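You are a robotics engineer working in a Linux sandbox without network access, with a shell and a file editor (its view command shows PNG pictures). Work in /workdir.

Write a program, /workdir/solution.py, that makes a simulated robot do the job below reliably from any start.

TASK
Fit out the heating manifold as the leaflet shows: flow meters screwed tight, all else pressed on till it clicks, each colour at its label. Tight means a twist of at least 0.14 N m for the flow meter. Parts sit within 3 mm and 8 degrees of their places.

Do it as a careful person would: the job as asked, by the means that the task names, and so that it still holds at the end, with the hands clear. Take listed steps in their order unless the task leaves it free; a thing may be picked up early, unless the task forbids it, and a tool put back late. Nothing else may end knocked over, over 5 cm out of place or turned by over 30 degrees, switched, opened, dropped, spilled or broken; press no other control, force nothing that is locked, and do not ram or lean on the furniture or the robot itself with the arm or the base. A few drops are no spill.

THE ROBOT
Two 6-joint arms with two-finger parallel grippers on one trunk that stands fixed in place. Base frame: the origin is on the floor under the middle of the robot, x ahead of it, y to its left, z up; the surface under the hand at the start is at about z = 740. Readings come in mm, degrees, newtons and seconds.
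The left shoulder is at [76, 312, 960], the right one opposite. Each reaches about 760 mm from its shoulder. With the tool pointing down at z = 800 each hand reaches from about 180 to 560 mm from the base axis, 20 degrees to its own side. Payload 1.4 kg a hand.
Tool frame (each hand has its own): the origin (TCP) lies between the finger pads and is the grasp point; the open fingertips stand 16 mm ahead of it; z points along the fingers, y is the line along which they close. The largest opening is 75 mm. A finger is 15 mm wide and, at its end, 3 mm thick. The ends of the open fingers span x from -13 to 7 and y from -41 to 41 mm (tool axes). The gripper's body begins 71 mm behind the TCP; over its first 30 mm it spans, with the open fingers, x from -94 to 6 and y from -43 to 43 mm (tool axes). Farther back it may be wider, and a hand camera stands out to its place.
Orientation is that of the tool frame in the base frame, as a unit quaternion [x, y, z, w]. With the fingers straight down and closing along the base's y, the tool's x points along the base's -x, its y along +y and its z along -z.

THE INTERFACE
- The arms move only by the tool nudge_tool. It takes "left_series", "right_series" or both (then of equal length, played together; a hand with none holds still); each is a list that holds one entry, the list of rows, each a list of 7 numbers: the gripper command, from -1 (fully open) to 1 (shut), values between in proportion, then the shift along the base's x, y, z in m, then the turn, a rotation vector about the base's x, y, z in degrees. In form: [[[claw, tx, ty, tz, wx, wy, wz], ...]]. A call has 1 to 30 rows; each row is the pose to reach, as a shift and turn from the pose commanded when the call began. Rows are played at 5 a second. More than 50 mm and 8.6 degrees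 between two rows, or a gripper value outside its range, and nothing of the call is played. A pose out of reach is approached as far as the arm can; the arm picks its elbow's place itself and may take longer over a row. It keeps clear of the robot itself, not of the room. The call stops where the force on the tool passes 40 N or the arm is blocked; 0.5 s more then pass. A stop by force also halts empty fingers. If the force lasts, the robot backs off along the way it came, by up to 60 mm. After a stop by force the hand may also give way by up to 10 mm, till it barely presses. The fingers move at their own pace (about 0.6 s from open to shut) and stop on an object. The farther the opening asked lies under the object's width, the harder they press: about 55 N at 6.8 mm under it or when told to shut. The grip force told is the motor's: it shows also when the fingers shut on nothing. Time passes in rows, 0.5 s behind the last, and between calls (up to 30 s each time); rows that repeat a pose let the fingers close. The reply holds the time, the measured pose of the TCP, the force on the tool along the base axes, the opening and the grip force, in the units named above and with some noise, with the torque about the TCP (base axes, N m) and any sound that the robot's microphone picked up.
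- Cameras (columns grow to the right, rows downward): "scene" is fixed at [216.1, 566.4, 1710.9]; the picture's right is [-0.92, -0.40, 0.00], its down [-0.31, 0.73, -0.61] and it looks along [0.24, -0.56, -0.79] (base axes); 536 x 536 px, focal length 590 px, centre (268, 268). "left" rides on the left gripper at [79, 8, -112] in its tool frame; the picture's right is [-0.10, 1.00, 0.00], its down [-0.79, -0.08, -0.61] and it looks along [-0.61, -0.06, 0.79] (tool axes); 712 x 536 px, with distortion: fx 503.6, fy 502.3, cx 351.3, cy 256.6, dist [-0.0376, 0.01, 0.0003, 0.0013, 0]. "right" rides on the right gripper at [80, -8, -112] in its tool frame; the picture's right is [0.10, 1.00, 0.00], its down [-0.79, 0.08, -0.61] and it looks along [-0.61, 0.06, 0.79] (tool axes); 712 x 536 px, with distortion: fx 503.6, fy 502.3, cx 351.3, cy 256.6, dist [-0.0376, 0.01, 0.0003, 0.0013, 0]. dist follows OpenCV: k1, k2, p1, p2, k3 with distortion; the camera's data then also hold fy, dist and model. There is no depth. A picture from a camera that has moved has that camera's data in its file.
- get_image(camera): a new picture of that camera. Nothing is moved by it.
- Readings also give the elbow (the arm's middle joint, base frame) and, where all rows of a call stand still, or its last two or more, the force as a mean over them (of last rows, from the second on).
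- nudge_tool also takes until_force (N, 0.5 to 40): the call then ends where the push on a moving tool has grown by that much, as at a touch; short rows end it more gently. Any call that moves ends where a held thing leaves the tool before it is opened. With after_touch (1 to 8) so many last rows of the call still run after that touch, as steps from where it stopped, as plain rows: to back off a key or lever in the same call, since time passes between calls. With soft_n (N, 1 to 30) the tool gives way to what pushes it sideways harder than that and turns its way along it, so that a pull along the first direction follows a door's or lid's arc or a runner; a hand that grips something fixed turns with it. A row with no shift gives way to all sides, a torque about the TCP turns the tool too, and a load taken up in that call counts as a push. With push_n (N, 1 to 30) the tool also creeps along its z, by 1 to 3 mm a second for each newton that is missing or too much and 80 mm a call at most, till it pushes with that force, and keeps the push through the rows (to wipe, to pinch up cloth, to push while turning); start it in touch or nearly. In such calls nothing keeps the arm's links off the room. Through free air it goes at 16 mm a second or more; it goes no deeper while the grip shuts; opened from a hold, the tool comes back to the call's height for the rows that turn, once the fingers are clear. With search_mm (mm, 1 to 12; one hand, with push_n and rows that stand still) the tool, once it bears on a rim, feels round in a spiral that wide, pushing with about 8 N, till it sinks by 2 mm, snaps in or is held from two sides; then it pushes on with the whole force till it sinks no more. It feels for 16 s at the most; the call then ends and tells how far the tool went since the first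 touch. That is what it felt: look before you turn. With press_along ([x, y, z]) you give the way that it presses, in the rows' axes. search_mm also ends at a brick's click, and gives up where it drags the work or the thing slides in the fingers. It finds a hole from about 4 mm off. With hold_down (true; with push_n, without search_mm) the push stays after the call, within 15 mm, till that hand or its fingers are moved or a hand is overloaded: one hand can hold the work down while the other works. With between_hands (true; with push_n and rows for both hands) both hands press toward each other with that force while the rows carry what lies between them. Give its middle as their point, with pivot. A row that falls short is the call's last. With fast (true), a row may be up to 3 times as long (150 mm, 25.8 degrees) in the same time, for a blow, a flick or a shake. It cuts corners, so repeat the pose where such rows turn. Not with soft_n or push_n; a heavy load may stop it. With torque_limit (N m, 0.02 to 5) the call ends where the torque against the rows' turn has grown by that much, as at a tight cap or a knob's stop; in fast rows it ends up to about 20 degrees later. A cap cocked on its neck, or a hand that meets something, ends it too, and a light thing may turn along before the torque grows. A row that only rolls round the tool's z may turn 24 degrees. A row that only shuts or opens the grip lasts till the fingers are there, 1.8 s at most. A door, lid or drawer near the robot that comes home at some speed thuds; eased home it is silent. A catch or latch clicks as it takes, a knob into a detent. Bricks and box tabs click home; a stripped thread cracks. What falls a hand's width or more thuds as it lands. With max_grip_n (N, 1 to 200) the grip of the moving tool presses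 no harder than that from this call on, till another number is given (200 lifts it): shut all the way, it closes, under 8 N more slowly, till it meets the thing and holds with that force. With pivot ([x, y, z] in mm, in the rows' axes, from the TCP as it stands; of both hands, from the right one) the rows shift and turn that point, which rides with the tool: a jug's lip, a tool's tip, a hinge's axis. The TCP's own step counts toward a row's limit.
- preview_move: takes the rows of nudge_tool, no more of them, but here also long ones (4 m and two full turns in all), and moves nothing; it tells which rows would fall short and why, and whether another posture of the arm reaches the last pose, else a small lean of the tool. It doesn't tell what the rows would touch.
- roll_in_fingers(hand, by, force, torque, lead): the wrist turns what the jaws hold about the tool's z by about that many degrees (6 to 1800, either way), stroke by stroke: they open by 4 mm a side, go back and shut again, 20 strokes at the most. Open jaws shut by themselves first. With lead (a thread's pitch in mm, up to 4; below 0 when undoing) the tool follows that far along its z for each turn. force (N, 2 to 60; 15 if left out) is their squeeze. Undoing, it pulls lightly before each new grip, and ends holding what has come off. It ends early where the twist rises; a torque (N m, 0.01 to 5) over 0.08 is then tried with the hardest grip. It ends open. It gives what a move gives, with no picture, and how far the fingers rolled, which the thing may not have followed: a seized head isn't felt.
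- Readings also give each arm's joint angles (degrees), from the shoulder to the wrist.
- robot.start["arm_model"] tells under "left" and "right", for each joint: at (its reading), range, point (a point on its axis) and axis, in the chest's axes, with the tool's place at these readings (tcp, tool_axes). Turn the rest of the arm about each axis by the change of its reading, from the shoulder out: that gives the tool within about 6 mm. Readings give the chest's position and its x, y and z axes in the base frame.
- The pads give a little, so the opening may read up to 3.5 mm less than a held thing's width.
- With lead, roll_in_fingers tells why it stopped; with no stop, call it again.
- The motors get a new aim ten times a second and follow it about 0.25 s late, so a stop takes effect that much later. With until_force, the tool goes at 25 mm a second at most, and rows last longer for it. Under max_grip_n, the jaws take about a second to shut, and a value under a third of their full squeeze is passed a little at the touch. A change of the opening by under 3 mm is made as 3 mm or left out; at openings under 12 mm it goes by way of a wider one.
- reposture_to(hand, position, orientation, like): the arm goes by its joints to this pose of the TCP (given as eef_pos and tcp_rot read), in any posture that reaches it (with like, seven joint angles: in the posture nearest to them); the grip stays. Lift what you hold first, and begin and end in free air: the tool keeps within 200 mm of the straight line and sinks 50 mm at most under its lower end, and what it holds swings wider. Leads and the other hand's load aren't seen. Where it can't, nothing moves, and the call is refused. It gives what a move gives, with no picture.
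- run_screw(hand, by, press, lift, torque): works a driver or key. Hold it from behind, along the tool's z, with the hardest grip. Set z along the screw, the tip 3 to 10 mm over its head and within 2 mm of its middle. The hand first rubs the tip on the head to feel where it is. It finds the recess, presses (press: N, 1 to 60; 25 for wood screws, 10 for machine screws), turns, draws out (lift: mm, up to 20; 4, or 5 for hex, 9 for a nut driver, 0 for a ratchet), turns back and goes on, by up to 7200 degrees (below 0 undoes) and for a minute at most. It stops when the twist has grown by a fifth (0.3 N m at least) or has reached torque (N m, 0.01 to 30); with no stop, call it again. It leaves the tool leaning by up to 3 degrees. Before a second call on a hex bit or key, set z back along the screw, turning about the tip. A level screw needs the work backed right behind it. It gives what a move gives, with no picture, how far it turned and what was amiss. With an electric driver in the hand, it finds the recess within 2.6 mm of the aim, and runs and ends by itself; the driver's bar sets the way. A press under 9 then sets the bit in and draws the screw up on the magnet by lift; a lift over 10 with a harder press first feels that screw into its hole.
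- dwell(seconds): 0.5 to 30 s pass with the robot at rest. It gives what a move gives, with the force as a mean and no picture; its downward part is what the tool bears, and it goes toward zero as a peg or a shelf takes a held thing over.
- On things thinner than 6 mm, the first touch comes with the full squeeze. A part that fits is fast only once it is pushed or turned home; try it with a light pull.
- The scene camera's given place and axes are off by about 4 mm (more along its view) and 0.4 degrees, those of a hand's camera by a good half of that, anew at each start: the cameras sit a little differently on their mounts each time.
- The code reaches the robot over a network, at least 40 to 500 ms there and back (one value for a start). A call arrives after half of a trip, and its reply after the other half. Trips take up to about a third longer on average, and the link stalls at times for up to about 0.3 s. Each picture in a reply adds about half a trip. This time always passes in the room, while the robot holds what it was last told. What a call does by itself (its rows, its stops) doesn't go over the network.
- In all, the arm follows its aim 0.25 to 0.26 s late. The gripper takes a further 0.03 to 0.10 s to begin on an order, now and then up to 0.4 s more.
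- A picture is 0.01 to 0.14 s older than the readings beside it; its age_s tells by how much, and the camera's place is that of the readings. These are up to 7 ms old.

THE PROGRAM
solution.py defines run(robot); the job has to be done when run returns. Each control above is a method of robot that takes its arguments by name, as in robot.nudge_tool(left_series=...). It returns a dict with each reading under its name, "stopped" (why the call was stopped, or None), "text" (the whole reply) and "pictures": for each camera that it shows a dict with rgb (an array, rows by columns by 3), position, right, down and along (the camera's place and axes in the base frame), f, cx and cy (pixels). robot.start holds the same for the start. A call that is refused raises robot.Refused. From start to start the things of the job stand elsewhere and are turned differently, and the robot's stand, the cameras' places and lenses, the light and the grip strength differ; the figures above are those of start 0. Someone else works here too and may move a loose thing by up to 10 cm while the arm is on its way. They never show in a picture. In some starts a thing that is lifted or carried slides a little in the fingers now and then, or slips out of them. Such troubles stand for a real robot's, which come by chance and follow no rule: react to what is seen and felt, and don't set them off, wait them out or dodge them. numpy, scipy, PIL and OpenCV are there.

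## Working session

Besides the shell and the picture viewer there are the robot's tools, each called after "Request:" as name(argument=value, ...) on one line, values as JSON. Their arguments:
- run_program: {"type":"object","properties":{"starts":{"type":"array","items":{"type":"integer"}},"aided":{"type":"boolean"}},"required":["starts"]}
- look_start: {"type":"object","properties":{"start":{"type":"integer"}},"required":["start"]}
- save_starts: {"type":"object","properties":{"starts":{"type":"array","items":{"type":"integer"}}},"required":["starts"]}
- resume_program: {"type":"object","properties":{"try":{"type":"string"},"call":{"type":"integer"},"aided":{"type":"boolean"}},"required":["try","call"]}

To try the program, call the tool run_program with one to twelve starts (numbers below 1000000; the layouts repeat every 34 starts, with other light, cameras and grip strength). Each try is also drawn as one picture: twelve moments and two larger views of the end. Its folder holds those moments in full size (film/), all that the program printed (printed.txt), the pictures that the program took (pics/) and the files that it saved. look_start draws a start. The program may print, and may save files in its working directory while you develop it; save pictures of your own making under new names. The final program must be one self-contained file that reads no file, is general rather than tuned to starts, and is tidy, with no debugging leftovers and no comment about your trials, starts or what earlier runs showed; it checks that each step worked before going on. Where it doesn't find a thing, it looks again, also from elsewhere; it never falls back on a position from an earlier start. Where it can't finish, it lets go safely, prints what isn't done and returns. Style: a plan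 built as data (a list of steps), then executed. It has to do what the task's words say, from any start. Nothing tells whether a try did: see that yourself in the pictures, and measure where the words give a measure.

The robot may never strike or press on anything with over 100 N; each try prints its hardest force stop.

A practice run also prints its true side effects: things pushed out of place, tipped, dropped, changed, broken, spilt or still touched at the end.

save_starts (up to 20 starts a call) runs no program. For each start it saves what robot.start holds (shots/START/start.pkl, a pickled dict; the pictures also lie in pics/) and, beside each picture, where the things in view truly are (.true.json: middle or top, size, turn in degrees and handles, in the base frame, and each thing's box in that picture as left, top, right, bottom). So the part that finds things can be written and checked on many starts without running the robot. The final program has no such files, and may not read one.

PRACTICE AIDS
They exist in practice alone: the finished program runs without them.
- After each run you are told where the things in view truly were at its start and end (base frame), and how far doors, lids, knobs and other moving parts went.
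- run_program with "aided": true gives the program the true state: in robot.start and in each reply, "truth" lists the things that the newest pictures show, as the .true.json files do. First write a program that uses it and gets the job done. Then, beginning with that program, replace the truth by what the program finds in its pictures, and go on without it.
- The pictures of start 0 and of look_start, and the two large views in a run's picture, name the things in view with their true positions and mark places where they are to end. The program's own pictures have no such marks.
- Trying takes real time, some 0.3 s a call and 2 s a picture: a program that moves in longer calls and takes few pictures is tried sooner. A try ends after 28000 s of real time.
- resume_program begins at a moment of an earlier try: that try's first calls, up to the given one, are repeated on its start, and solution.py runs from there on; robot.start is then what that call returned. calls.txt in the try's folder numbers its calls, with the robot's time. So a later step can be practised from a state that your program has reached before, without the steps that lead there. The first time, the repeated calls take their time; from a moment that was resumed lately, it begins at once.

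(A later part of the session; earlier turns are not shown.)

```bash
cd /workdir; cat src/e_calibration.py src/f_scene.py src/h_planning.py
```

```text
# ------------------------------------------------------------- calibration

class Calibration:
    """Where an arm truly is, learnt from its pictures of the manifold.

    The unknowns are each joint's offset, its give under load and its play,
    the arm's place in the world, and the camera's seat on the hand."""

    EXPECTED = np.r_[np.zeros(6), 0.04, 0.04, 0.025, 0.3, 0.3, 0.33,
                     0.16, 0, 0, 0, 0.1, 0.02, np.zeros(12)]
    SPREAD = np.r_[0.6, 0.6, 0.6, 3, 3, 3, 0.01, 0.012, 0.012, 0.06, 0.06, 0.06,
                   0.05, 0.01, 0.01, 0.03, 0.05, 0.03,
                   60, 60, 10, 1.5, 1.5, 4, 1.5, 1.5, 1.5, 0.25, 0.25, 0.25]
    USUAL_LOAD = np.array([0, 8, 5, 0, 0, 0])
    PLAY_LOAD = np.array([0.22, 1, 1, 0.12, 0.1, 0.1])
    SCATTER = np.array([0.45, 0.45, 0.45, 0.09, 0.09, 0.09])

    def __init__(self, chain):
        self.chain = chain
        self.values = self.EXPECTED.copy()
        self.covariance = np.diag(self.SPREAD**2)
        self.root = pose(chain.root + (-530, 80, 0))
        self.sights = []

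    @property
    def base(self):
        return moved(self.root, self.values[18:24]) @ pose(-self.chain.root)

    def terms(self, q, lag):
        load = self.chain.weight_torques(q) + Chain.STIFFNESS * lag
        return np.hstack([np.eye(6), np.diag(load - self.USUAL_LOAD),
                          np.diag(np.tanh(load / self.PLAY_LOAD))])

    def errors(self, q, lag):
        """True joint angles less read ones, when they trail the aim by lag."""
        return self.terms(q, lag) @ self.values[:18]

    def camera(self, q, terms, mount):
        """The camera's pose, and the step it takes with each unknown."""
        links, base = q + terms @ self.values[:18], self.base
        seat = moved(mount, self.values[24:])
        tool = base @ self.chain.tool(links)
        camera = tool @ seat
        lever = camera[:3, 3] - self.root[:3, 3] - self.values[18:21]
        by_base = np.eye(6)
        by_base[:3, 3:] = np.radians(np.cross(np.eye(3), lever)).T
        by_joint = np.kron(np.eye(2), base[:3, :3]) @ self.chain.jacobian(links, seat[:3, 3])
        return camera, np.hstack([by_joint @ terms, by_base,
                                  np.kron(np.eye(2), tool[:3, :3])])

    def doubt(self, q, terms, mount):
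        """How far the camera may be off, as columns of steps."""
        slopes = self.camera(q, terms, mount)[1]
        return np.linalg.cholesky(slopes @ self.covariance @ slopes.T
                                  + np.diag(self.SCATTER**2))

    def learn(self, q, terms, mount, camera, information):
        """Takes in a picture that was found to be taken from that pose."""
        weight = np.linalg.solve(
            np.eye(6) + information * self.SCATTER**2, information)
        self.sights.append((q, terms, mount, camera, weight))
        for _ in range(4):
            normal = np.diag(self.SPREAD**-2)
            pull = normal @ (self.EXPECTED - self.values)
            for *reading, camera, weight in self.sights:
                expected, slopes = self.camera(*reading)
                miss = step_between(expected, camera)
                if len(self.sights) > 4:
                    weight = weight / (1 + miss @ weight @ miss / 30)
                normal = normal + slopes.T @ weight @ slopes
                pull = pull + slopes.T @ weight @ miss
            self.covariance = np.linalg.inv(normal)
            self.values = self.values + self.covariance @ pull


# --------------------------------------------------------------- the scene

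def peaks(scores, places, least, apart, most):
    """The indices of the best places, no two of them close together."""
    found, scores = [], scores.copy()
    while len(found) < most and scores.max(initial=0) >= least:
        found.append(scores.argmax())
        scores[np.linalg.norm(places - places[found[-1]], axis=1) < apart] = 0
    return found


def in_rack(where):
    return where[2, 3] > TABLE + 3.5


@dataclass(eq=False)
class Part:
    kind: Kind
    colour: str
    pose: np.ndarray
    state: str = "loose"    # then "held", "seated" and "fast"
    clearness: float = 0.0  # how good the sighting was that placed it
    turned: float = 0.0     # how far it has been screwed in

    def __str__(self):
        return f"{self.colour} {self.kind.name}".strip()

    @property
    def solids(self):
        return placed(self.kind.shape.solids, self.pose)


class Scene:
    """What is known of the manifold and of the parts."""

    KINDS = (METER, COLLAR, HEAD, GAUGE, HANDLE, VENT)
    PLACES = grid(np.arange(-340, 340, 3.5), np.arange(-580, 600, 3.5), 0)

    def __init__(self):
        self.parts = []
        self.votes = [dict.fromkeys(ROOM_COLOURS, 0.0) for _ in CIRCUITS]
        self.rooms = None
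        self.manifold = manifold_shape([ROOM_COLOURS] * len(CIRCUITS))

    def solids(self, *but):
        return np.vstack([self.manifold.solids] + [
            p.solids for p in self.parts if p not in but and p.state != "held"])

    def obstacles(self, *but):
        """The things, and the strip where the leaflet leans back."""
        beside = [p.pose[1, 3] for p in self.parts if p.pose[0, 3] + p.kind.radius > 180]
        ends = (max([-270] + [y + 55 for y in beside if y < 0]),
                min([350] + [y - 55 for y in beside if y > 150]))
        leaflet = solid([(x, y, z) for y in ends for x, z in (
            (195, TABLE), (345, TABLE + 260), (420, TABLE))])
        return np.vstack([self.solids(*but), [leaflet]])

    def loose(self, kind, colour=""):
        return [p for p in self.parts
                if (p.kind, p.colour, p.state) == (kind, colour, "loose")]

    def find_manifold(self, view, doubt):
        """The manifold as the view shows it, or None."""
        lever = FLOW_TOP * UP - view.eye
        sway = doubt[:3] + np.radians(np.cross(doubt[3:].T, lever)).T
        reach = min(2.5 * np.linalg.norm(sway, 2), 140)
        guesses = [np.eye(4)]
        if reach > 14:
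            span = np.arange(-reach, reach, 5)
            places = grid(span, span, (-20, 0, 20))
            for yaw in (-6, 0, 6):
                scores = view.colour_scores(self.manifold, spin(2, yaw), places)
                guesses += [upright(places[i], yaw) for i in
                            peaks(scores.sum(0), places, 1.5, 30, 3)]
        others = self.solids()[len(self.manifold.solids):]
        best, most = None, 0
        for guess in guesses:
            fit = Fit(guess, 1.0)
            for sweep in (20, 13) if reach > 6 else (8,):
                if fit.support > 0.3:
                    fit = view.fit(self.manifold, fit.pose, 1.5 * doubt, others,
                                   sweep, view.eye)
            worth = fit.support**4 * fit.count
            if fit.support > 0.5 and fit.count > 30 and worth > most and (
                    reach <= 14 or self.labels_agree(view, fit, others)):
                best, most = fit, worth
        return best

    def labels_agree(self, view, fit, others):
        """Whether the labels in view rule out that the fit is a circuit off."""
        shown = view.shown_colours(self.manifold, fit.pose, others)
        labels = {index: share for index, (share, name) in shown.items()
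                  if name != "brass"}
        telling = [i for i in labels if len(self.manifold.marks[i][0]) == 1]
        return (fit.support > 0.6 and len(labels) > 1 and len(telling) > 0
                and min(labels.values()) > 0.35)

    def read_labels(self, view, where):
        """Counts the room labels' colours; settles them once all are clear."""
        for votes, corners in zip(self.votes, ROOM_LABELS):
            spots = apply(where, label_spots(corners))
            spots = spots[view.sees(spots, placed(self.solids(), where))]
            if len(spots) > 6 and unit(view.eye - spots[0])[0] < -0.3:
                for name in votes:
                    votes[name] += view.share([name], spots)
        table = np.array([list(votes.values()) for votes in self.votes])
        rows, columns = linear_sum_assignment(-table)
        if np.sort(table[rows, columns])[1] > 0.5:
            self.rooms = [ROOM_COLOURS[c] for c in columns]
            self.manifold = manifold_shape([(name,) for name in self.rooms])

    def examine(self, view, kind, guess, others, spread=4.0, known=False):
        """The part of that kind near the guess, if the view shows one.
        Of a known part only the main colour has to show."""
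        free = freedom(spread, spread, 1.5, 0, 10 * (kind is HANDLE))
        level = RACK_TOP if in_rack(guess) else TABLE
        others = np.vstack([others, [[(0, 0, 1, 0.5 - level)] * FACES]])
        fit = view.fit(kind.shape, guess, free, others, 2.5 * spread)
        shown = view.shown_colours(kind.shape, fit.pose, others)
        whole = (view.trace(kind.shape, fit.pose)[0][:, 2] >= level - 0.5).sum()
        marks = range(1 if known else len(kind.shape.marks))
        if (fit.support < kind.support or fit.count < (0.4 if known else 0.55) * whole
                or any(shown.get(i, (0,))[0] < 0.5 + 0.3 * (kind is HANDLE) for i in marks)):
            return None
        where = self.read_dial(view, fit.pose) if kind is GAUGE else fit.pose
        far = np.linalg.norm(where[:3, 3] - view.eye)
        return Part(kind, shown[0][1] if kind.colours else "", where,
                    clearness=fit.support * fit.count / whole * 300 / far)

    @staticmethod
    def read_dial(view, where):
        """A thermometer's pose, turned so that its scale reads from the -x side."""
        def brightness(angles, radii):
            spots = [spin(2, a) @ (r, 0, 25) for a in angles for r in radii]
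            return view.sample(view.tones[2], view.project(apply(where, spots))).mean()

        def contrast(turn):
            ticks, needle = turn + np.linspace(-120, 120, 9), np.array([turn + 60])
            return (brightness(ticks + 15, (14, 15)) - brightness(ticks, (14, 15))
                    + brightness(needle + (-25, 25), (6, 8, 10)) - brightness(needle, (6, 8, 10)))

        return where @ upright((0, 0, 0), max(range(0, 360, 2), key=contrast))

    def candidates(self, view, kind, places, others):
        """The poses among the places at which the kind's colours show best."""
        names, points = kind.shape.marks[0]
        patch = grid((-8, 0, 8), (-8, 0, 8), points[0, 2])
        places = places[view.share(names, places[:, None] + patch) > 0.05]
        if not len(places):
            return []
        yaws = np.arange(0, 180, 12) if kind is HANDLE else np.zeros(1)
        scores = np.array([view.colour_scores(kind.shape, spin(2, yaw), places).min(0)
                           for yaw in yaws])
        yaws, scores = yaws[scores.argmax(0)], scores.max(0)
        likely = scores > 0.55
        scores[likely] *= view.sees(places[likely] + kind.height * UP, others)
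        return [upright(places[i], yaws[i])
                for i in peaks(scores, places, 0.55, 0.8 * kind.radius, 14)]

    def sightings(self, view):
        """The parts that the view shows standing on the table or in the rack."""
        others = self.solids(*[p for p in self.parts if p.state == "loose"])
        near = self.PLACES + (TABLE + 25) * UP
        near = self.PLACES[(np.linalg.norm(near - view.eye, axis=1) < 560)
                           & view.frames(near)]
        found = []
        for kind in self.KINDS if len(near) else ():
            level = np.full(len(near), TABLE)
            if kind.spigot:
                level[near[:, 1] > RACK_SIDE] = RACK_TOP - kind.spigot
            found += [self.examine(view, kind, guess, others) for guess in
                      self.candidates(view, kind, near + level[:, None] * UP, others)]
        kept = []
        for part in sorted(filter(None, found), key=lambda p: -p.clearness):
            if all(gap_xy(part.pose, other.pose) > 24 for other in kept):
                kept.append(part)
        return kept

    def take_stock(self, view):
        """Brings the list of loose parts up to date with the view."""
        unseen = [p for p in self.parts if p.state == "loose"]
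        for new in self.sightings(view):
            near = [p for p in self.parts if p.state == "loose"
                    and gap_xy(p.pose, new.pose) < 24]
            same = [p for p in near if str(p) == str(new)]
            if same and (new.clearness > 0.8 * same[0].clearness
                         or gap_xy(same[0].pose, new.pose) > 6):
                same[0].pose, same[0].clearness = new.pose, new.clearness
            elif all(p.clearness < new.clearness for p in near) and not same:
                self.parts = [p for p in self.parts if p not in near] + [new]
            unseen = [p for p in unseen if p not in same]
        gone = [p for p in unseen if self.is_gone(view, p)]
        self.parts = [p for p in self.parts if p not in gone]

    def is_gone(self, view, part):
        """Whether the part's place is in plain view, and its colour is not."""
        names, (points,) = part.kind.shape.spots(
            part.pose[:3, :3], part.pose[None, :3, 3], view.eye)[0]
        return (view.sees(points, self.solids(part)).all()
                and view.share([part.colour] if part.colour else names, points) < 0.25)


# ---------------------------------------------------------------- planning

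AIRWAY = TABLE + 78     # above any loose part, also one that has been moved


def room(arm, tools, obstacles, opening=None):
    """The least room that the hand has at any of these tool poses."""
    cloud = arm.cloud(opening)
    return min(clearance(obstacles, apply(tool, cloud)) for tool in tools)


def ladder(arm, tool, obstacles):
    """Tool poses that lead up from this one; they draw in towards the shoulder
    where the arm would get stretched."""
    def worth(rung):
        links = arm.links_for(rung)
        return -np.inf if links is None else (
            min(room(arm, [rung], obstacles), 8) + 0.3 * min(arm.chain.slack(links), 20))

    inward = -spin(2, arm.bearing(tool[:3, 3]))[:, 0]
    rungs = [tool]
    while len(rungs) < 16:
        rung = max((shifted(rungs[-1], 16 * unit(UP + pull * inward))
                    for pull in (0, 0.5, 1, 2)), key=worth)
        if arm.links_for(rung) is None:
            break
        rungs.append(rung)
    return rungs


def route(arm, goal, obstacles):
    """A joint path to a tool pose: up, across with room to spare, and down."""
    if arm.links_for(goal) is None:
        raise Trouble(f"the {arm.side} arm cannot reach that far")
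    cloud = arm.cloud()

    def is_open(links, margin):
        points = apply(arm.tool_at(links), cloud)
        return points[:, 2].min() > AIRWAY and clearance(obstacles, points) > margin

    rise = [arm.links] + [arm.links_for(t) for t in ladder(arm, arm.tool, obstacles)[1:]]
    fall = [arm.links_for(t) for t in ladder(arm, goal, obstacles)]
    for margin in (18, 8, 2):
        ends = ([n for n, links in enumerate(side) if is_open(links, margin)]
                for side in (rise, fall))
        for up, down in sorted(itertools.product(*ends), key=sum):
            far = arm.tool_at(rise[up])[:3, 3] - arm.tool_at(fall[down])[:3, 3]
            count = max(np.linalg.norm(far) / 28, abs(rise[up] - fall[down]).max() / 5)
            across = list(np.linspace(rise[up], fall[down], int(count) + 2)[1:])
            if all(is_open(links, margin) for links in across):
                return rise[1:up + 1] + across + fall[:down][::-1]
    raise Trouble(f"the {arm.side} arm finds no free way")


def viewpoint(arm, target, swing, lean, far, obstacles):
    """A tool pose from which the camera has the target ahead of the fingers."""
    sight = np.array([79.0, 0, -113]) + far * spin(1, -21)[:, 2]
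    for share, more, back in itertools.product((1, 0.5, 0), (0, 8, -8, 16, 24), (0, 40, 90)):
        axes = hand_axes(arm.bearing(target) + share * swing, lean + more)
        tool = pose(target - axes @ (sight + back * spin(1, -21)[:, 2]), axes)
        links = arm.links_for(tool)
        if (links is not None and arm.chain.slack(links) > 8
                and apply(tool, arm.cloud())[:, 2].min() > AIRWAY + 10
                and room(arm, [tool], obstacles) > 25):
            return tool
    return None


@dataclass
class Hold:
    """One arm's way of holding a part: the same at the pick and at the place."""
    arm: Arm
    grip: Grip
    lean: float

    @property
    def point(self):
        """The grasp point in the tool frame."""
        return self.grip.pad * UP

    def tool(self, where, yaw):
        grip, axes = self.grip, hand_axes(yaw, self.lean)
        droop = -min(axes[2] @ (x, 0, 17 - grip.pad) for x in (-5, 6.5))
        point = where[:3, 3] + max(grip.height, grip.lowest + droop) * UP
        return pose(point - grip.pad * axes[:, 2], axes)

    def room(self, where, yaw, obstacles, play):
        """The room that the hand has at a part there, its fingers that much
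        wider, and on its ways in and out; 0 if the arm can't do it."""
        arm, tool = self.arm, self.tool(where, yaw)
        cloud = hand_cloud(round(self.grip.width + play))
        tools = [tool, raised(tool, 20), raised(tool, 45), backed(tool, 25), backed(tool, 60)]
        links = arm.links_for(tool)
        if (links is None or arm.chain.slack(links) < 6
                or any(arm.links_for(other) is None for other in tools[1:])
                or apply(tool, cloud[cloud[:, 2] < -55])[:, 2].min() < TABLE + 8):
            return 0
        free = np.inf
        for tool in tools:
            free = min(free, clearance(obstacles, apply(tool, cloud)))
            if free < 1:
                break
        return free

    def worth(self, where, yaw, obstacles, play, hover=0):
        """0 at best; less for little room, a swung wrist, or an arm that is
        stretched as it hovers that high."""
        arm, tool = self.arm, self.tool(where, yaw)
        links = arm.links_for(raised(tool, hover))
        if links is None or arm.links_for(raised(tool, hover + 25)) is None:
            return -np.inf
        free = self.room(where, yaw, obstacles, play)
        if free < 1:
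            return -np.inf
        return (2 * min(free - 6, 0) + 0.4 * min(arm.chain.slack(links) - 14, 0)
                + 0.3 * min(links[2] - 58, 0)
                - 0.04 * abs(wrap(yaw - arm.bearing(where[:3, 3]))))


def backed(tool, by):
    return shifted(tool, -by * tool[:3, 2])


@dataclass
class Carry:
    """A part's way from where it stands to another place, in one hand."""
    hold: Hold
    pick_yaw: float
    place_yaw: float
    place: np.ndarray
    worth: float


PICK_PLAY, PLACE_PLAY = 14.0, 7.0
LEANS = range(10, 63, 4)
SWINGS = np.arange(-64, 65, 8)


def best_yaws(hold, kind, start, end, obstacles):
    """The worth and the tool's yaws of the best carry with that hold."""
    arm, turns = hold.arm, hold.grip.turns
    picks, places = ([yaw for yaw in (yaw_of(where) + np.array(turns) if turns
                                      else arm.bearing(where[:3, 3]) + SWINGS)
                      if arm.links_for(hold.tool(where, yaw)) is not None]
                     for where in (start, end))
    if not picks or not places:
        return -np.inf, 0, 0
    picks = [(hold.worth(start, yaw, obstacles, PICK_PLAY), yaw) for yaw in picks]
    placing = obstacles, PLACE_PLAY, (kind.rim + 8) * (end[2, 3] > RACK_TOP)
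    if kind.symmetry and not turns:
        turn = yaw_of(end) - yaw_of(start)
        return max((worth + hold.worth(end, yaw + turn, *placing),
                    yaw, yaw + turn) for worth, yaw in picks)
    place = max((hold.worth(end, yaw, *placing), yaw) for yaw in places)
    return max(picks)[0] + place[0], max(picks)[1], place[1]


def best_carry(arms, kind, start, end, obstacles, least=-np.inf):
    """The best way for one hand to bring a part from start to end, or None."""
    best = None
    for lean, grip, arm in itertools.product(LEANS, kind.grips, arms):
        cost = 0.25 * lean - grip.worth
        if -cost > least:
            hold = Hold(arm, grip, lean)
            worth, *yaws = best_yaws(hold, kind, start, end, obstacles)
            if worth - cost > least:
                least = worth - cost
                best = Carry(hold, *yaws, end, least)
    return best


def free_spots(obstacles):
    """Places on the table, in front of the manifold, to stand a part."""
    spots = [(x, y, TABLE) for y in (70, 20, 120, -30, 170, -90, -160, -240)
             for x in (-185, -150, -225)]
    return [spot for spot in spots
            if clearance(obstacles, ring(22, 25, 8) + spot) > 25]


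def best_detour(arms, kind, start, end, obstacles, least=-np.inf):
    """The first leg of the best way by a spot on the table, with the worth of
    the worse leg; or None."""
    best = None
    yaws = np.arange(0, kind.symmetry, kind.symmetry / 12) if kind.symmetry else [0]
    for tried, spot in enumerate(free_spots(obstacles)):
        if tried >= 3 and least > -18:
            break
        for yaw in yaws:
            where = upright(spot, yaw)
            first = best_carry(arms, kind, start, where, obstacles, least)
            second = first and best_carry(arms, kind, where, end, obstacles, least)
            if second:
                best, least = first, min(first.worth, second.worth)
                best.worth = least
    return best


def turning_range(hold, where, obstacles):
    """The longest run of tool yaws, going clockwise, with the hand on a part."""
    yaws = hold.arm.bearing(where[:3, 3]) + np.arange(78, -79, -6)
    runs = itertools.groupby(yaws, lambda yaw: hold.room(where, yaw, obstacles, PICK_PLAY) > 4)
    return max((list(run) for fits, run in runs if fits), key=len, default=[])


def best_turning(arms, where, obstacles):
    """The best hold for screwing a flow meter in there, and its run of yaws."""
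    holds = [Hold(arm, METER.grips[0], lean) for lean in (14, 18, 22, 26, 32) for arm in arms]
    return max(((hold, turning_range(hold, where, obstacles)) for hold in holds),
               key=lambda option: len(option[1]) - 0.3 * option[0].lean)
```

```bash
cd /workdir; cat src/i_worker.py src/j_fitter.py src/k_plan.py; cat dev/hooks.py dev/exp10.py dev/exp11.py
```

```text
# ------------------------------------------------------------------ looking

class Lookout:
    """Both arms, with what they know of the scene and their ways to learn more."""

    # Views of the manifold: target x and y, swing off the bearing, lean, range.
    CALIBRATION_VIEWS = [(0, 70, 10, 22, 320), (0, 60, 45, 12, 290), (0, 100, -35, 15, 280),
                         (-10, 0, 0, 8, 300), (20, -40, 20, 38, 260), (0, 150, 40, 32, 260),
                         (-30, 20, -25, 36, 240)]
    # Views of the table: target x and y, swing off the bearing.
    TABLE_VIEWS = {"left": [(-170, 360, 0), (-80, 380, 0), (20, 370, 0)],
                   "right": [(-230, -170, 0), (-220, -330, 0), (-120, -370, 0),
                             (-20, -340, 0), (110, -330, 0), (110, -200, 35)]}

    def __init__(self, robot):
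        self.scene = Scene()
        self.arms = self.left, self.right = Arm(robot, "left"), Arm(robot, "right")
        self.out = set(self.arms)       # the arms that are not parked

    def park(self, arm):
        if arm in self.out:
            arm.follow(route(arm, arm.tool_at(Arm.PARKED), self.scene.obstacles()))
            self.out.remove(arm)

    def travel(self, arm, tool):
        for other in self.arms:
            if other is not arm:
                self.park(other)
        self.out.add(arm)
        arm.follow(route(arm, tool, self.scene.obstacles()))

    def look_at(self, arm, target, swing, lean, far):
        tool = viewpoint(arm, np.array(target, float), swing, lean, far,
                         self.scene.obstacles())
        if tool is None:
            return None
        self.travel(arm, tool)
        return arm.look()

    def register(self, arm, view):
        """Learns from the manifold in the view, and tells where it seems to be."""
        doubt = arm.calibration.doubt(*arm.sight)
        fit = self.scene.find_manifold(view, doubt)
        if fit is None and len(arm.calibration.sights) > 4:
            fit = self.scene.find_manifold(view, 3 * doubt)
        if fit is None:
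            return None
        camera = inverse(fit.pose) @ view.pose
        arm.calibration.learn(*arm.sight, camera, fit.information)
        view.move_to(arm.calibration.camera(*arm.sight)[0])
        return view.pose @ inverse(camera)

    def calibrate(self, arm):
        hand = arm.chain.sense[0] * -1
        pending = [(x, hand * y + 30 * (hand < 0), hand * swing, lean, far)
                   for x, y, swing, lean, far in self.CALIBRATION_VIEWS] * 2
        for x, y, *view in pending:
            view = self.look_at(arm, (x, y, FLOW_TOP), *view)
            manifold = view and self.register(arm, view)
            if manifold is not None:
                self.scene.read_labels(view, manifold)
            if len(arm.calibration.sights) >= len(self.CALIBRATION_VIEWS):
                return
        if len(arm.calibration.sights) < 4:
            raise Trouble(f"the {arm.side} camera does not find the manifold")

    def scan(self, arm, x, y, swing):
        view = self.look_at(arm, (x, y, TABLE + 20), swing, 14, 340)
        if view:
            self.scene.take_stock(view)

    def survey(self):
        """Finds the manifold, its labels' colours and the parts."""
        for arm in self.arms:
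            arm.calibration.root[:3, 3] = apply(self.left.calibration.base, arm.chain.root)
            self.calibrate(arm)
            for view in self.TABLE_VIEWS[arm.side]:
                self.scan(arm, *view)
        if not self.scene.rooms:
            raise Trouble("the labels' colours cannot be made out")

    def find(self, kind, colour, wanted, around=None):
        """The loose parts of that sort; looks about while too few are known."""
        targets = grid(range(-240, 200, 120), range(-440, 500, 125), 0)[:, :2]
        around = (0, 380 if kind.spigot else -260) if around is None else around[:2]
        targets = sorted(targets, key=lambda target: np.linalg.norm(target - around))
        views = [(*around, 0), (*around, 35), (*around, -35)]
        views += [(*target, 25 * (-1)**n) for n, target in enumerate(targets)]
        for x, y, swing in views:
            if len(self.scene.loose(kind, colour)) >= wanted:
                break
            self.scan(self.left if y > 60 else self.right, x, y, swing)
        return sorted(self.scene.loose(kind, colour), key=lambda p: -p.clearness)[:wanted]

    def inspect(self, arm, view, shift=0.0):
        """Finds how the held part sits in the fingers, where it may have slid."""
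        kind, others = arm.held.kind, self.scene.solids()
        axes = spin(2, yaw_of(arm.tool))
        free = freedom(2.5, 1.2, 1.5, 2.5, 3 * (kind is HANDLE), axes)
        middle = pose((0, 0, kind.height / 2))

        def attempt(x=0, z=0, tilt=0):
            centre = moved(arm.part_pose @ middle, np.r_[axes @ (x, 0, z), axes[:, 1] * tilt])
            return view.fit(kind.shape, centre @ inverse(middle), free, others, 10, centre[:3, 3])

        fit = attempt()
        if fit.support < kind.support:
            fit = max([fit] + [attempt(*slide) for slide in itertools.product(
                (-6, 0, 6), (-12, -6, 0, 6), (-12, 0, 12))], key=lambda f: f.support)
        say("held", len(VIEWS) - 1, np.kron(np.eye(2), axes.T) @ step_between(arm.part_pose, fit.pose), fit.support, fit.count, "tilt", tilt_of(fit.pose), note(view, kind, fit))
        if fit.support > 0.75 * kind.support:
            arm.in_hand = inverse(arm.tool) @ fit.pose


# ------------------------------------------------------------------ fitting

class Fitter(Lookout):
    """Carries out the steps of the plan."""

    FORCES = (25, 31, 37)   # for a part to click, tried in turn
    PITCH = 1.6             # of a flow meter's thread
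    TIGHT = 0.27            # the leaflet's twist, and the wrist's friction on top
    # Where to try for a socket, off its seen place.
    PECKS = [(0, 0), (0, 0), (1.5, 0), (-1.5, 0), (0, 1.5), (0, -1.5), (2.5, 0), (-2.5, 0)]

    last_seen = None        # where the part in hand, or next to be, was last

    def carry_out(self, step, wanted):
        """Does one step; wanted parts of its sort should still be loose."""
        for _ in range(4):
            try:
                if step.part is None:
                    self.mount(step, wanted)
                if step.part.state == "seated":
                    self.tighten(step)
                return
            except Trouble as trouble:
                print(f"{step}: {trouble}")
                say("TROUBLE", step, trouble)
                self.recover()
        raise Trouble(f"gave up trying to {step}")

    def recover(self):
        """Gets both hands empty and off the things."""
        for arm in self.arms:
            if arm.held and not arm.grips(arm.grip.width):
                self.scene.parts.remove(arm.held)
                self.last_seen, arm.held = arm.tool[:3, 3], None
                arm.set_fingers(WIDEST)
            if arm.held:
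                self.put_aside(arm)

    def mount(self, step, wanted):
        """Brings a part to the step's seat, by way of the table if need be."""
        for _ in range(3):
            parts = self.find(step.kind, step.colour, wanted, self.last_seen)
            if not parts:
                raise Trouble("no such part is to be found")
            part, carry = self.choose(parts, step.seat)
            say("CARRY", step, part.pose[:3, 3], show(carry), carry.place[:3, 3])
            arm = carry.hold.arm
            self.pick(part, carry)
            if carry.place is not step.seat:
                self.set_down(arm, carry.place, carry.place_yaw)
                continue
            seat = self.insert(arm, step, carry.place_yaw)
            self.release(arm, seat)
            step.part, part.pose = part, step.seat
            return
        raise Trouble("no hand can bring the part to its place")

    def choose(self, parts, seat):
        """The part that is easiest to bring to the seat, and its next carry."""
        best = None
        for search, enough in ((best_carry, -22), (best_detour, -np.inf)):
            for part in parts:
                carry = search(self.arms, part.kind, part.pose, seat,
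                               self.scene.obstacles(part),
                               best[1].worth + (search is best_detour) * 4 if best else -np.inf)
                best = (part, carry) if carry else best
            if best and best[1].worth > enough:
                return best
        raise Trouble("no hand can get at the part")

    def pick(self, part, carry):
        hold, yaw, kind = carry.hold, carry.pick_yaw, part.kind
        arm = hold.arm
        arm.opening, arm.grip = min(hold.grip.width + PICK_PLAY, WIDEST), hold.grip
        self.last_seen = part.pose[:3, 3]
        self.travel(arm, backed(hold.tool(part.pose, yaw), 60))
        for back in (25, 0):
            view = arm.look()
            seen = self.scene.examine(view, kind, part.pose, self.scene.solids(part), known=True)
            say("pick", len(VIEWS) - 1, part, seen and step_between(part.pose, seen.pose), seen and seen.clearness, note(view, kind, seen))
            if seen and seen.colour == part.colour:
                yaw += wrap(yaw_of(seen.pose) - yaw_of(part.pose), 180) * (kind is HANDLE)
                part.pose = seen.pose
            elif back:
                self.scene.parts.remove(part)
                self.scene.take_stock(view)
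                raise Trouble("the part is not where it was")
            tool = hold.tool(part.pose, yaw)
            arm.slide(backed(raised(tool, 4), back), 8)
        arm.close_in(hold.point, apply(tool, hold.point), 1.5)
        say("at", step_between(arm.tool, tool), ft(arm))
        arm.set_fingers(0, max_grip_n=200)
        say("shut", step_between(arm.tool, tool), ft(arm))
        if not arm.grips(hold.grip.width):
            arm.set_fingers(hold.grip.width + PICK_PLAY)
            arm.slide(backed(arm.tool, 60))
            raise Trouble("the fingers missed the part")
        arm.held, part.state = part, "held"
        arm.in_hand = inverse(arm.tool) @ part.pose
        arm.in_hand[1, 3] = 0
        arm.slide(raised(tool, 35), 8)
        self.inspect(arm, arm.look())

    def set_down(self, arm, spot, yaw):
        """Stands the held part on the table."""
        self.travel(arm, arm.tool_for(raised(spot, 20), yaw))
        self.inspect(arm, arm.look())
        arm.slide(arm.tool_for(raised(spot, 5), yaw), 5)
        foot = arm.in_hand[:3, 3]
        arm.lower(foot, arm.part_pose[:3, 3] * (1, 1, 0) + (TABLE - 8) * UP)
        say("down", rel(arm, spot), ft(arm))
        part, where = arm.held, arm.part_pose
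        self.release(arm, upright((*where[:2, 3], TABLE), yaw_of(where)))
        part.state = "loose"

    def put_aside(self, arm):
        """Stands the held part on the nearest free spot that the hand reaches."""
        obstacles, here = self.scene.obstacles(), arm.part_pose
        for spot in sorted(free_spots(obstacles), key=lambda s: np.linalg.norm(s - here[:3, 3])):
            where = upright(spot, yaw_of(here) + arm.bearing(spot) - yaw_of(arm.tool) - 180)
            tool = arm.tool_for(where, arm.bearing(spot))
            if (all(arm.links_for(raised(tool, up)) is not None for up in (0, 40))
                    and room(arm, [tool], obstacles) > 5):
                return self.set_down(arm, where, arm.bearing(spot))
        raise Trouble("there is nowhere to put the part down")

    def sight(self, arm, seat):
        """Where the seat is, by a picture that also shows the held part."""
        view = arm.look()
        manifold = self.register(arm, view)
        if arm.held:
            self.inspect(arm, view)
        return seat if manifold is None else manifold @ seat

    def insert(self, arm, step, yaw):
        """Gets the held part into its socket, and presses it home if it clicks."""
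        kind, part = step.kind, arm.held
        self.travel(arm, arm.tool_for(raised(step.seat, kind.rim + 30), yaw))
        seat = self.sight(arm, step.seat)
        for peck in self.PECKS:
            arm.slide(arm.tool_for(raised(seat, kind.rim + 8), yaw), 5)
            seat = self.sight(arm, step.seat)
            foot = arm.in_hand[:3, 3]
            mouth = apply(seat, (*peck, kind.rim))
            arm.settle(foot, mouth, 0.8)
            say("over", rel(arm, raised(seat, kind.rim)), ft(arm))
            arm.lower(foot, mouth - 12 * UP)
            depth = mouth[2] - arm.part_pose[2, 3]
            say("landed", rel(arm, raised(seat, kind.rim)), ft(arm))
            say("DEV", devlook(self, arm, step))
            if depth > (2.5 if kind in (METER, COLLAR) else 1.0):
                if step.fastening == "screw in":
                    part.state = "seated"
                    return raised(seat, kind.bite)
                if self.press(arm, seat, yaw):
                    say("DEV", devlook(self, arm, step))
                    part.state = "fast"
                    return seat
        arm.slide(arm.tool_for(raised(seat, kind.rim + 30), yaw), 5)
        raise Trouble("the part does not go home")

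    def press(self, arm, seat, yaw):
        """Pushes harder and harder till the part clicks."""
        kind = arm.held.kind
        if kind.rim > 20:
            arm.slide(arm.tool_for(raised(seat, kind.bite), yaw), 4)
            say("slid", rel(arm, seat), ft(arm))
        if arm.part_pose[2, 3] - seat[2, 3] > kind.bite + 8:
            return False
        for force in self.FORCES:
            stopped = arm.push(arm.tool_for(seat, yaw), arm.in_hand[:3, 3], force)
            say("pushed", force, rel(arm, seat), ft(arm), stopped)
            if "snap" in arm.sounds or "click" in arm.sounds:
                return True
        return False

    def release(self, arm, where):
        """Lets the held part go where it stands, and backs off."""
        part = arm.held
        arm.relax()
        arm.held, part.pose = None, where
        arm.set_fingers(arm.grip.width + PLACE_PLAY + 2)
        arm.slide(backed(arm.tool, 55), 7)
        say("DEV", devlook(self, arm, None, part))

    def tighten(self, step):
        """Screws a flow meter in, stroke by stroke.  The fingers squeeze so
        lightly that they slip on it before its thread can strip."""
        part = step.part
        hold, yaws = best_turning(self.arms, step.seat, self.scene.obstacles(part))
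        say("TURN", hold.arm.side, hold.lean, len(yaws), yaws[:1])
        if len(yaws) < 5:
            raise Trouble("no hand has room to turn the meter")
        arm, wide = hold.arm, hold.grip.width + 12
        arm.opening = wide
        self.travel(arm, backed(hold.tool(step.seat, yaws[0]), 50))
        seat = self.sight(arm, step.seat)

        def tool(yaw):
            return hold.tool(raised(seat, max(0, METER.bite - part.turned * self.PITCH / 360)), yaw)

        arm.slide(tool(yaws[0]), 8)
        while part.state != "fast" and part.turned < 2600:
            arm.close_in(hold.point, apply(tool(yaws[0]), hold.point), 2)
            arm.set_fingers(0, max_grip_n=17 + max(0, part.turned - 1200) / 100)
            arm.play([arm.aim] * 2)
            if not arm.grips(hold.grip.width):
                break
            done = 0
            while part.state != "fast" and done < len(yaws) - 1:
                piece = yaws[done + 1:done + (30 if part.turned < 750 else 7)]
                path = [arm.links_for(tool(yaw)) for yaw in piece]
                twist = arm.twist(path, hold.point)
                done, part.turned = done + len(piece), part.turned + 6 * len(piece)
                say("turn", part.turned, twist, step_between(tool(piece[-1]), arm.tool), ft(arm))
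                if twist > self.TIGHT:
                    part.state = "fast"
            arm.relax()
            arm.set_fingers(wide)
            if part.state != "fast":
                arm.follow([arm.links_for(tool(yaw)) for yaw in yaws[done - 1::-1]])
        arm.set_fingers(wide)
        arm.slide(backed(arm.tool, 55), 7)
        say("DEV", devlook(self, arm, step, part))
        if part.state != "fast":
            raise Trouble("the meter does not get tight")


# ---------------------------------------------------------------- the plan

@dataclass
class Step:
    """One part to be fitted."""
    kind: Kind
    colour: str
    seat: np.ndarray
    fastening: str
    place: str
    part: Part = None       # once one is in that place

    def __str__(self):
        return f"{self.fastening} the {self.colour} {self.kind.name} at {self.place}".replace("  ", " ")


def make_plan(rooms):
    """The leaflet's steps in its order, for these colours of the room labels."""
    circuits = [(y, f"circuit {n}") for n, y in enumerate(CIRCUITS, 1)]
    bars = [(colour, *BARS[colour], f"the {name} bar")
            for colour, name in (("blue", "return"), ("red", "flow"))]
    return (
        [Step(METER, "", pose((FLOW_X, y, FLOW_TOP - 11.5)), "screw in", place)
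         for y, place in circuits]
        + [Step(COLLAR, "", pose((FLOW_X, y, FLOW_TOP - 2.5)), "press on", place)
           for y, place in circuits]
        + [Step(HEAD, colour, pose((RETURN_X, y, RETURN_TOP - 13)), "press on", place)
           for colour, (y, place) in zip(rooms, circuits)]
        + [Step(GAUGE, colour, pose((x, GAUGE_Y, top - 11.5)), "press on", place)
           for colour, x, top, place in bars]
        + [Step(HANDLE, colour, pose((x, STEM_Y, top - 9.3)), "press on", place)
           for colour, x, top, place in bars]
        + [Step(VENT, "", pose((x, VENT_Y, top - 11.5)), "press on", place)
           for _, x, top, place in bars])

# ======================= DEV =======================
import pickle,time,traceback,sys
np.set_printoptions(precision=1,suppress=True,linewidth=200,floatmode='fixed')
DEVLOG=open('dev.txt','w');VIEWS=[];NCALL=[0]
def say(*a):
    print(f'[{NCALL[0]}]',*[round(float(x),2) if isinstance(x,(float,np.floating)) else x for x in a],file=DEVLOG,flush=True)
class Spy:
    def __init__(s,r): s.r=r;s.start=r.start;s.Refused=r.Refused;s.truth=None
    def __getattr__(s,n):
        def f(**k):
            r=getattr(s.r,n)(**k);NCALL[0]+=1
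            odd=[l for l in r.get('text','').split('\n') if l and not l.startswith(('stops so','time','left_','right_','chest','left joints','right joints'))]
            if odd and n!='get_image': say('   >>',' / '.join(odd)[:400])
            if 'pictures' in r and n=='get_image': s.pic=r['pictures'][k['camera']];s.truth=r.get('truth')
            return r
        return f
_look=Arm.look
def look(s):
    v=_look(s);p=dict(s.robot.pic);p['rgb']=cv2.imencode('.jpg',p['rgb'],[1,96,cv2.IMWRITE_JPEG_SAMPLING_FACTOR,cv2.IMWRITE_JPEG_SAMPLING_FACTOR_444])[1]
    v.rec=dict(call=NCALL[0],pic=p,side=s.side,pose=v.pose,gap=s.gap,tool=s.tool,fits=[],parts=[(q.kind.name,q.colour,q.pose.copy(),q.state) for q in WORKER[0].scene.parts],held=s.held and (s.held.kind.name,s.in_hand.copy()));VIEWS.append(v.rec);return v
Arm.look=look
_mv=View.move_to
def mv(s,c):
    s.rec['tool']=c@inverse(s.pose)@s.rec['tool'];_mv(s,c);s.rec['pose']=c
View.move_to=mv
_reg=Lookout.register
def reg(s,arm,view):
    c=view.pose;m=_reg(s,arm,view);view.rec['manifold']=m
    if m is None or np.linalg.norm(step_between(c,inverse(m)@view.pose)[:3])>1.5: say('view',len(VIEWS)-1,arm.side,'manifold',None if m is None else step_between(c,inverse(m)@view.pose))
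    return m
Lookout.register=reg
WORKER=[None];_init=Lookout.__init__
def init(s,r): WORKER[0]=s;_init(s,r)
Lookout.__init__=init
def guarded(f):
    def run(robot):
        t=time.time()
        try: f(Spy(robot))
        except BaseException: say(traceback.format_exc());_print(traceback.format_exc()[-900:])
        finally: say('real time',time.time()-t,'cpu',time.process_time());pickle.dump(VIEWS,open('views.pkl','wb'));pickle.dump(PLAYS,open('plays.pkl','wb'))
    return run
PLAYS=[];_play=Arm.play
def play(s,aims,**k):
    rec=dict(call=NCALL[0],side=s.side,q0=s.q.copy(),aim0=s.aim.copy(),aims=np.array(aims),links0=s.links,who=sys._getframe(1).f_code.co_name,held=bool(s.held),opts=k,path=np.array(sys._getframe(1).f_locals.get('path',[])),fr=s.friction.copy(),sag=s.sag.copy())
    r=_play(s,aims,**k);rec.update(q=s.q.copy(),links=s.links,stop=r,F=s.reply[s.side+'_ft_force'],T=s.reply[s.side+'_ft_torque'],time=s.reply['time']);PLAYS.append(rec);return r
Arm.play=play
STARTS={0: [247, 484, 280, -443], 1: [252, 479, 275, -450], 2: [302, 141, 278, -441], 3: [247, 468, 274, -452], 4: [243, 487, 280, -436], 5: [250, 472, 273, -450], 6: [252, 478, 275, -447], 7: [239, 489, 281, -432], 8: [258, 472, 304, -148], 9: [246, 485, 279, -440], 10: [245, 485, 276, -437], 11: [257, 464, 266, -457], 12: [253, 474, 270, -449], 13: [243, 476, 275, -443], 14: [308, 132, 274, -450], 15: [262, 465, 266, -461], 16: [246, 480, 276, -442], 17: [248, 483, 275, -442], 18: [244, 486, 280, -438], 19: [308, 126, 266, -457], 20: [244, 486, 279, -435], 21: [232, 482, 285, -432], 22: [249, 479, 274, -444], 23: [327, 222, 278, -435], 24: [240, 489, 285, -434], 25: [249, 478, 275, -444], 26: [252, 478, 271, -445], 27: [251, 477, 276, -448], 28: [254, 474, 270, -447], 29: [258, 470, 269, -454], 30: [250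, 473, 270, -448], 31: [278, 436, 242, -483], 32: [252, 474, 271, -448], 33: [304, 132, 279, -443]}
def which(robot): return min(STARTS,key=lambda s:np.linalg.norm(np.r_[robot.start['left_eef_pos'][:2],robot.start['right_eef_pos'][:2]]-STARTS[s]))

def ft(arm):
    r=arm.reply;s=arm.side
    return f"F {np.array(r.get(s+'_mean force',r[s+'_ft_force']))} T {(np.array(r[s+'_ft_torque'])*100).round().astype(int)} gap {arm.gap} grip {r[s+'_grip_force']} t {r['time']}"
TN={METER:'flow meter',COLLAR:'lock collar',HEAD:'valve head',GAUGE:'pipe thermometer',HANDLE:'wing handle',VENT:'air vent'}
def tru(arm,kind,near):
    T=[t for t in (getattr(arm.robot,'truth',None) or []) if t['name']==TN[kind]]
    if not T: return None
    t=min(T,key=lambda t:np.linalg.norm(np.array(t['centre'][:2])-apply(inverse(arm.calibration.base),near)[:2]));return [t['centre'],t['yaw'],t['tilt'],t['foot_top_z']]
def note(view,kind,fit):
    if fit: view.rec['fits'].append((kind.name,fit.pose))
    return ''
def show(c): return c and f'{c.hold.arm.side[0]} g{c.hold.grip.width:.0f}/{c.hold.grip.height} lean {c.hold.lean} {c.pick_yaw:.0f}>{c.place_yaw:.0f} w {c.worth:.1f}'
def rel(arm,seat):
    p=arm.part_pose;return np.r_[p[:3,3]-seat[:3,3],turn_vector(p[:3,:3]@spin(2,-yaw_of(p)))[:2]]
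LOOKS=[True]
def devlook(w,arm,step,part=None):
    if not LOOKS[0]: return ''
    v=arm.look();f=w.scene.find_manifold(v,arm.calibration.doubt(*arm.sight));m=f.pose if f else np.eye(4);v.rec['manifold']=m
    kind=(part or arm.held).kind;g=part.pose if part else arm.part_pose;ax=spin(2,yaw_of(arm.tool)+180)
    fit=v.fit(kind.shape,g,freedom(2.5,2,2.5,2.5,5*(kind is HANDLE),ax),w.scene.solids(part),10,apply(g,(0,0,kind.height/2)));note(v,kind,fit)
    ref=step.seat if step else part.pose;p=inverse(m)@fit.pose;v.rec['ref']=ref
    return f"view {len(VIEWS)-1} seen(ahead,left,up) {ax.T@(p[:3,3]-ref[:3,3])} believed {ax.T@((inverse(m)@g)[:3,3]-ref[:3,3])} tilt {tilt_of(p):.1f} yaw {yaw_of(p):.0f} sup {fit.support:.2f} {f is not None} {tru(arm,kind,g[:3,3])}"
_print=print
def print(*a,**k):
    if 'file' in k: _print(*a,**k)
    else: _print('PRINT',*a,file=DEVLOG,flush=True)

STRIP=[False]
def strip_test(w,arm,tool,yaws,done,point):
    if not STRIP[0]: return
    STRIP[0]=False
    for grip in (18,24,32,45,200):
        arm.relax();arm.set_fingers(37);arm.follow([arm.links_for(tool(y)) for y in yaws[done::-1]]);arm.close_in(point,apply(tool(yaws[0]),point),2)
        arm.set_fingers(0,max_grip_n=grip);arm.play([arm.aim]*2);done=8
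        for y in np.arange(yaws[0]-4,yaws[8]-1,-4):
            t=arm.twist([arm.links_for(tool(y))],point);say('strip',grip,yaws[0]-y,t,'lag',wrap(yaw_of(arm.tool)-180-y),ft(arm))
            if 'crack' in arm.sounds: return
_find=Lookout.find
def find(s,kind,colour,wanted,around=None):
    for x,y,sw in ([] if around is None else [(*around[:2],0),(*around[:2],35),(*around[:2],-35)]):
        if len(s.scene.loose(kind,colour))>=wanted: break
        s.scan(s.left if y>60 else s.right,x,y,sw)
    return sorted(s.scene.loose(kind,colour),key=lambda p:-p.clearness)[:wanted]
Lookout.find=find
def main(robot):
    k=which(robot);w=Fitter(robot);w.survey();P=make_plan(w.scene.rooms);STRIP[0]=k==0;LOOKS[0]=False
    say([str(p) for p in w.scene.parts])
    for i,st in enumerate(P):
        w.last_seen=None
        try: w.carry_out(st,sum((o.kind,o.colour)==(st.kind,st.colour) for o in P[i:]));say('DONE',st)
        except Trouble as e: print('FAILED',st,e);say('FAILED',st,e)
    for arm in w.arms: w.park(arm)
run=guarded(main)

def main(robot):
    k=which(robot);w=Fitter(robot);w.survey();P=make_plan(w.scene.rooms)
    HANDLE.symmetry=360;HANDLE.grips=tuple(Grip(g.width,g.height,g.pad,g.lowest,(t,),g.worth) for g in HANDLE.grips for t in g.turns)
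    for p in w.scene.parts:
        if p.kind is HANDLE: p.pose=upright(p.pose[:3,3],wrap(yaw_of(p.pose),180))
    w.PECKS=w.PECKS[:4]
    for st in (P[15],P[14]):
        w.last_seen=None
        try: w.mount(st,1);say('DONE',st)
        except Trouble as e: _print('FAILED',st,e);say('FAILED',st,e);w.recover()
    for arm in w.arms: w.park(arm)
run=guarded(main)
```

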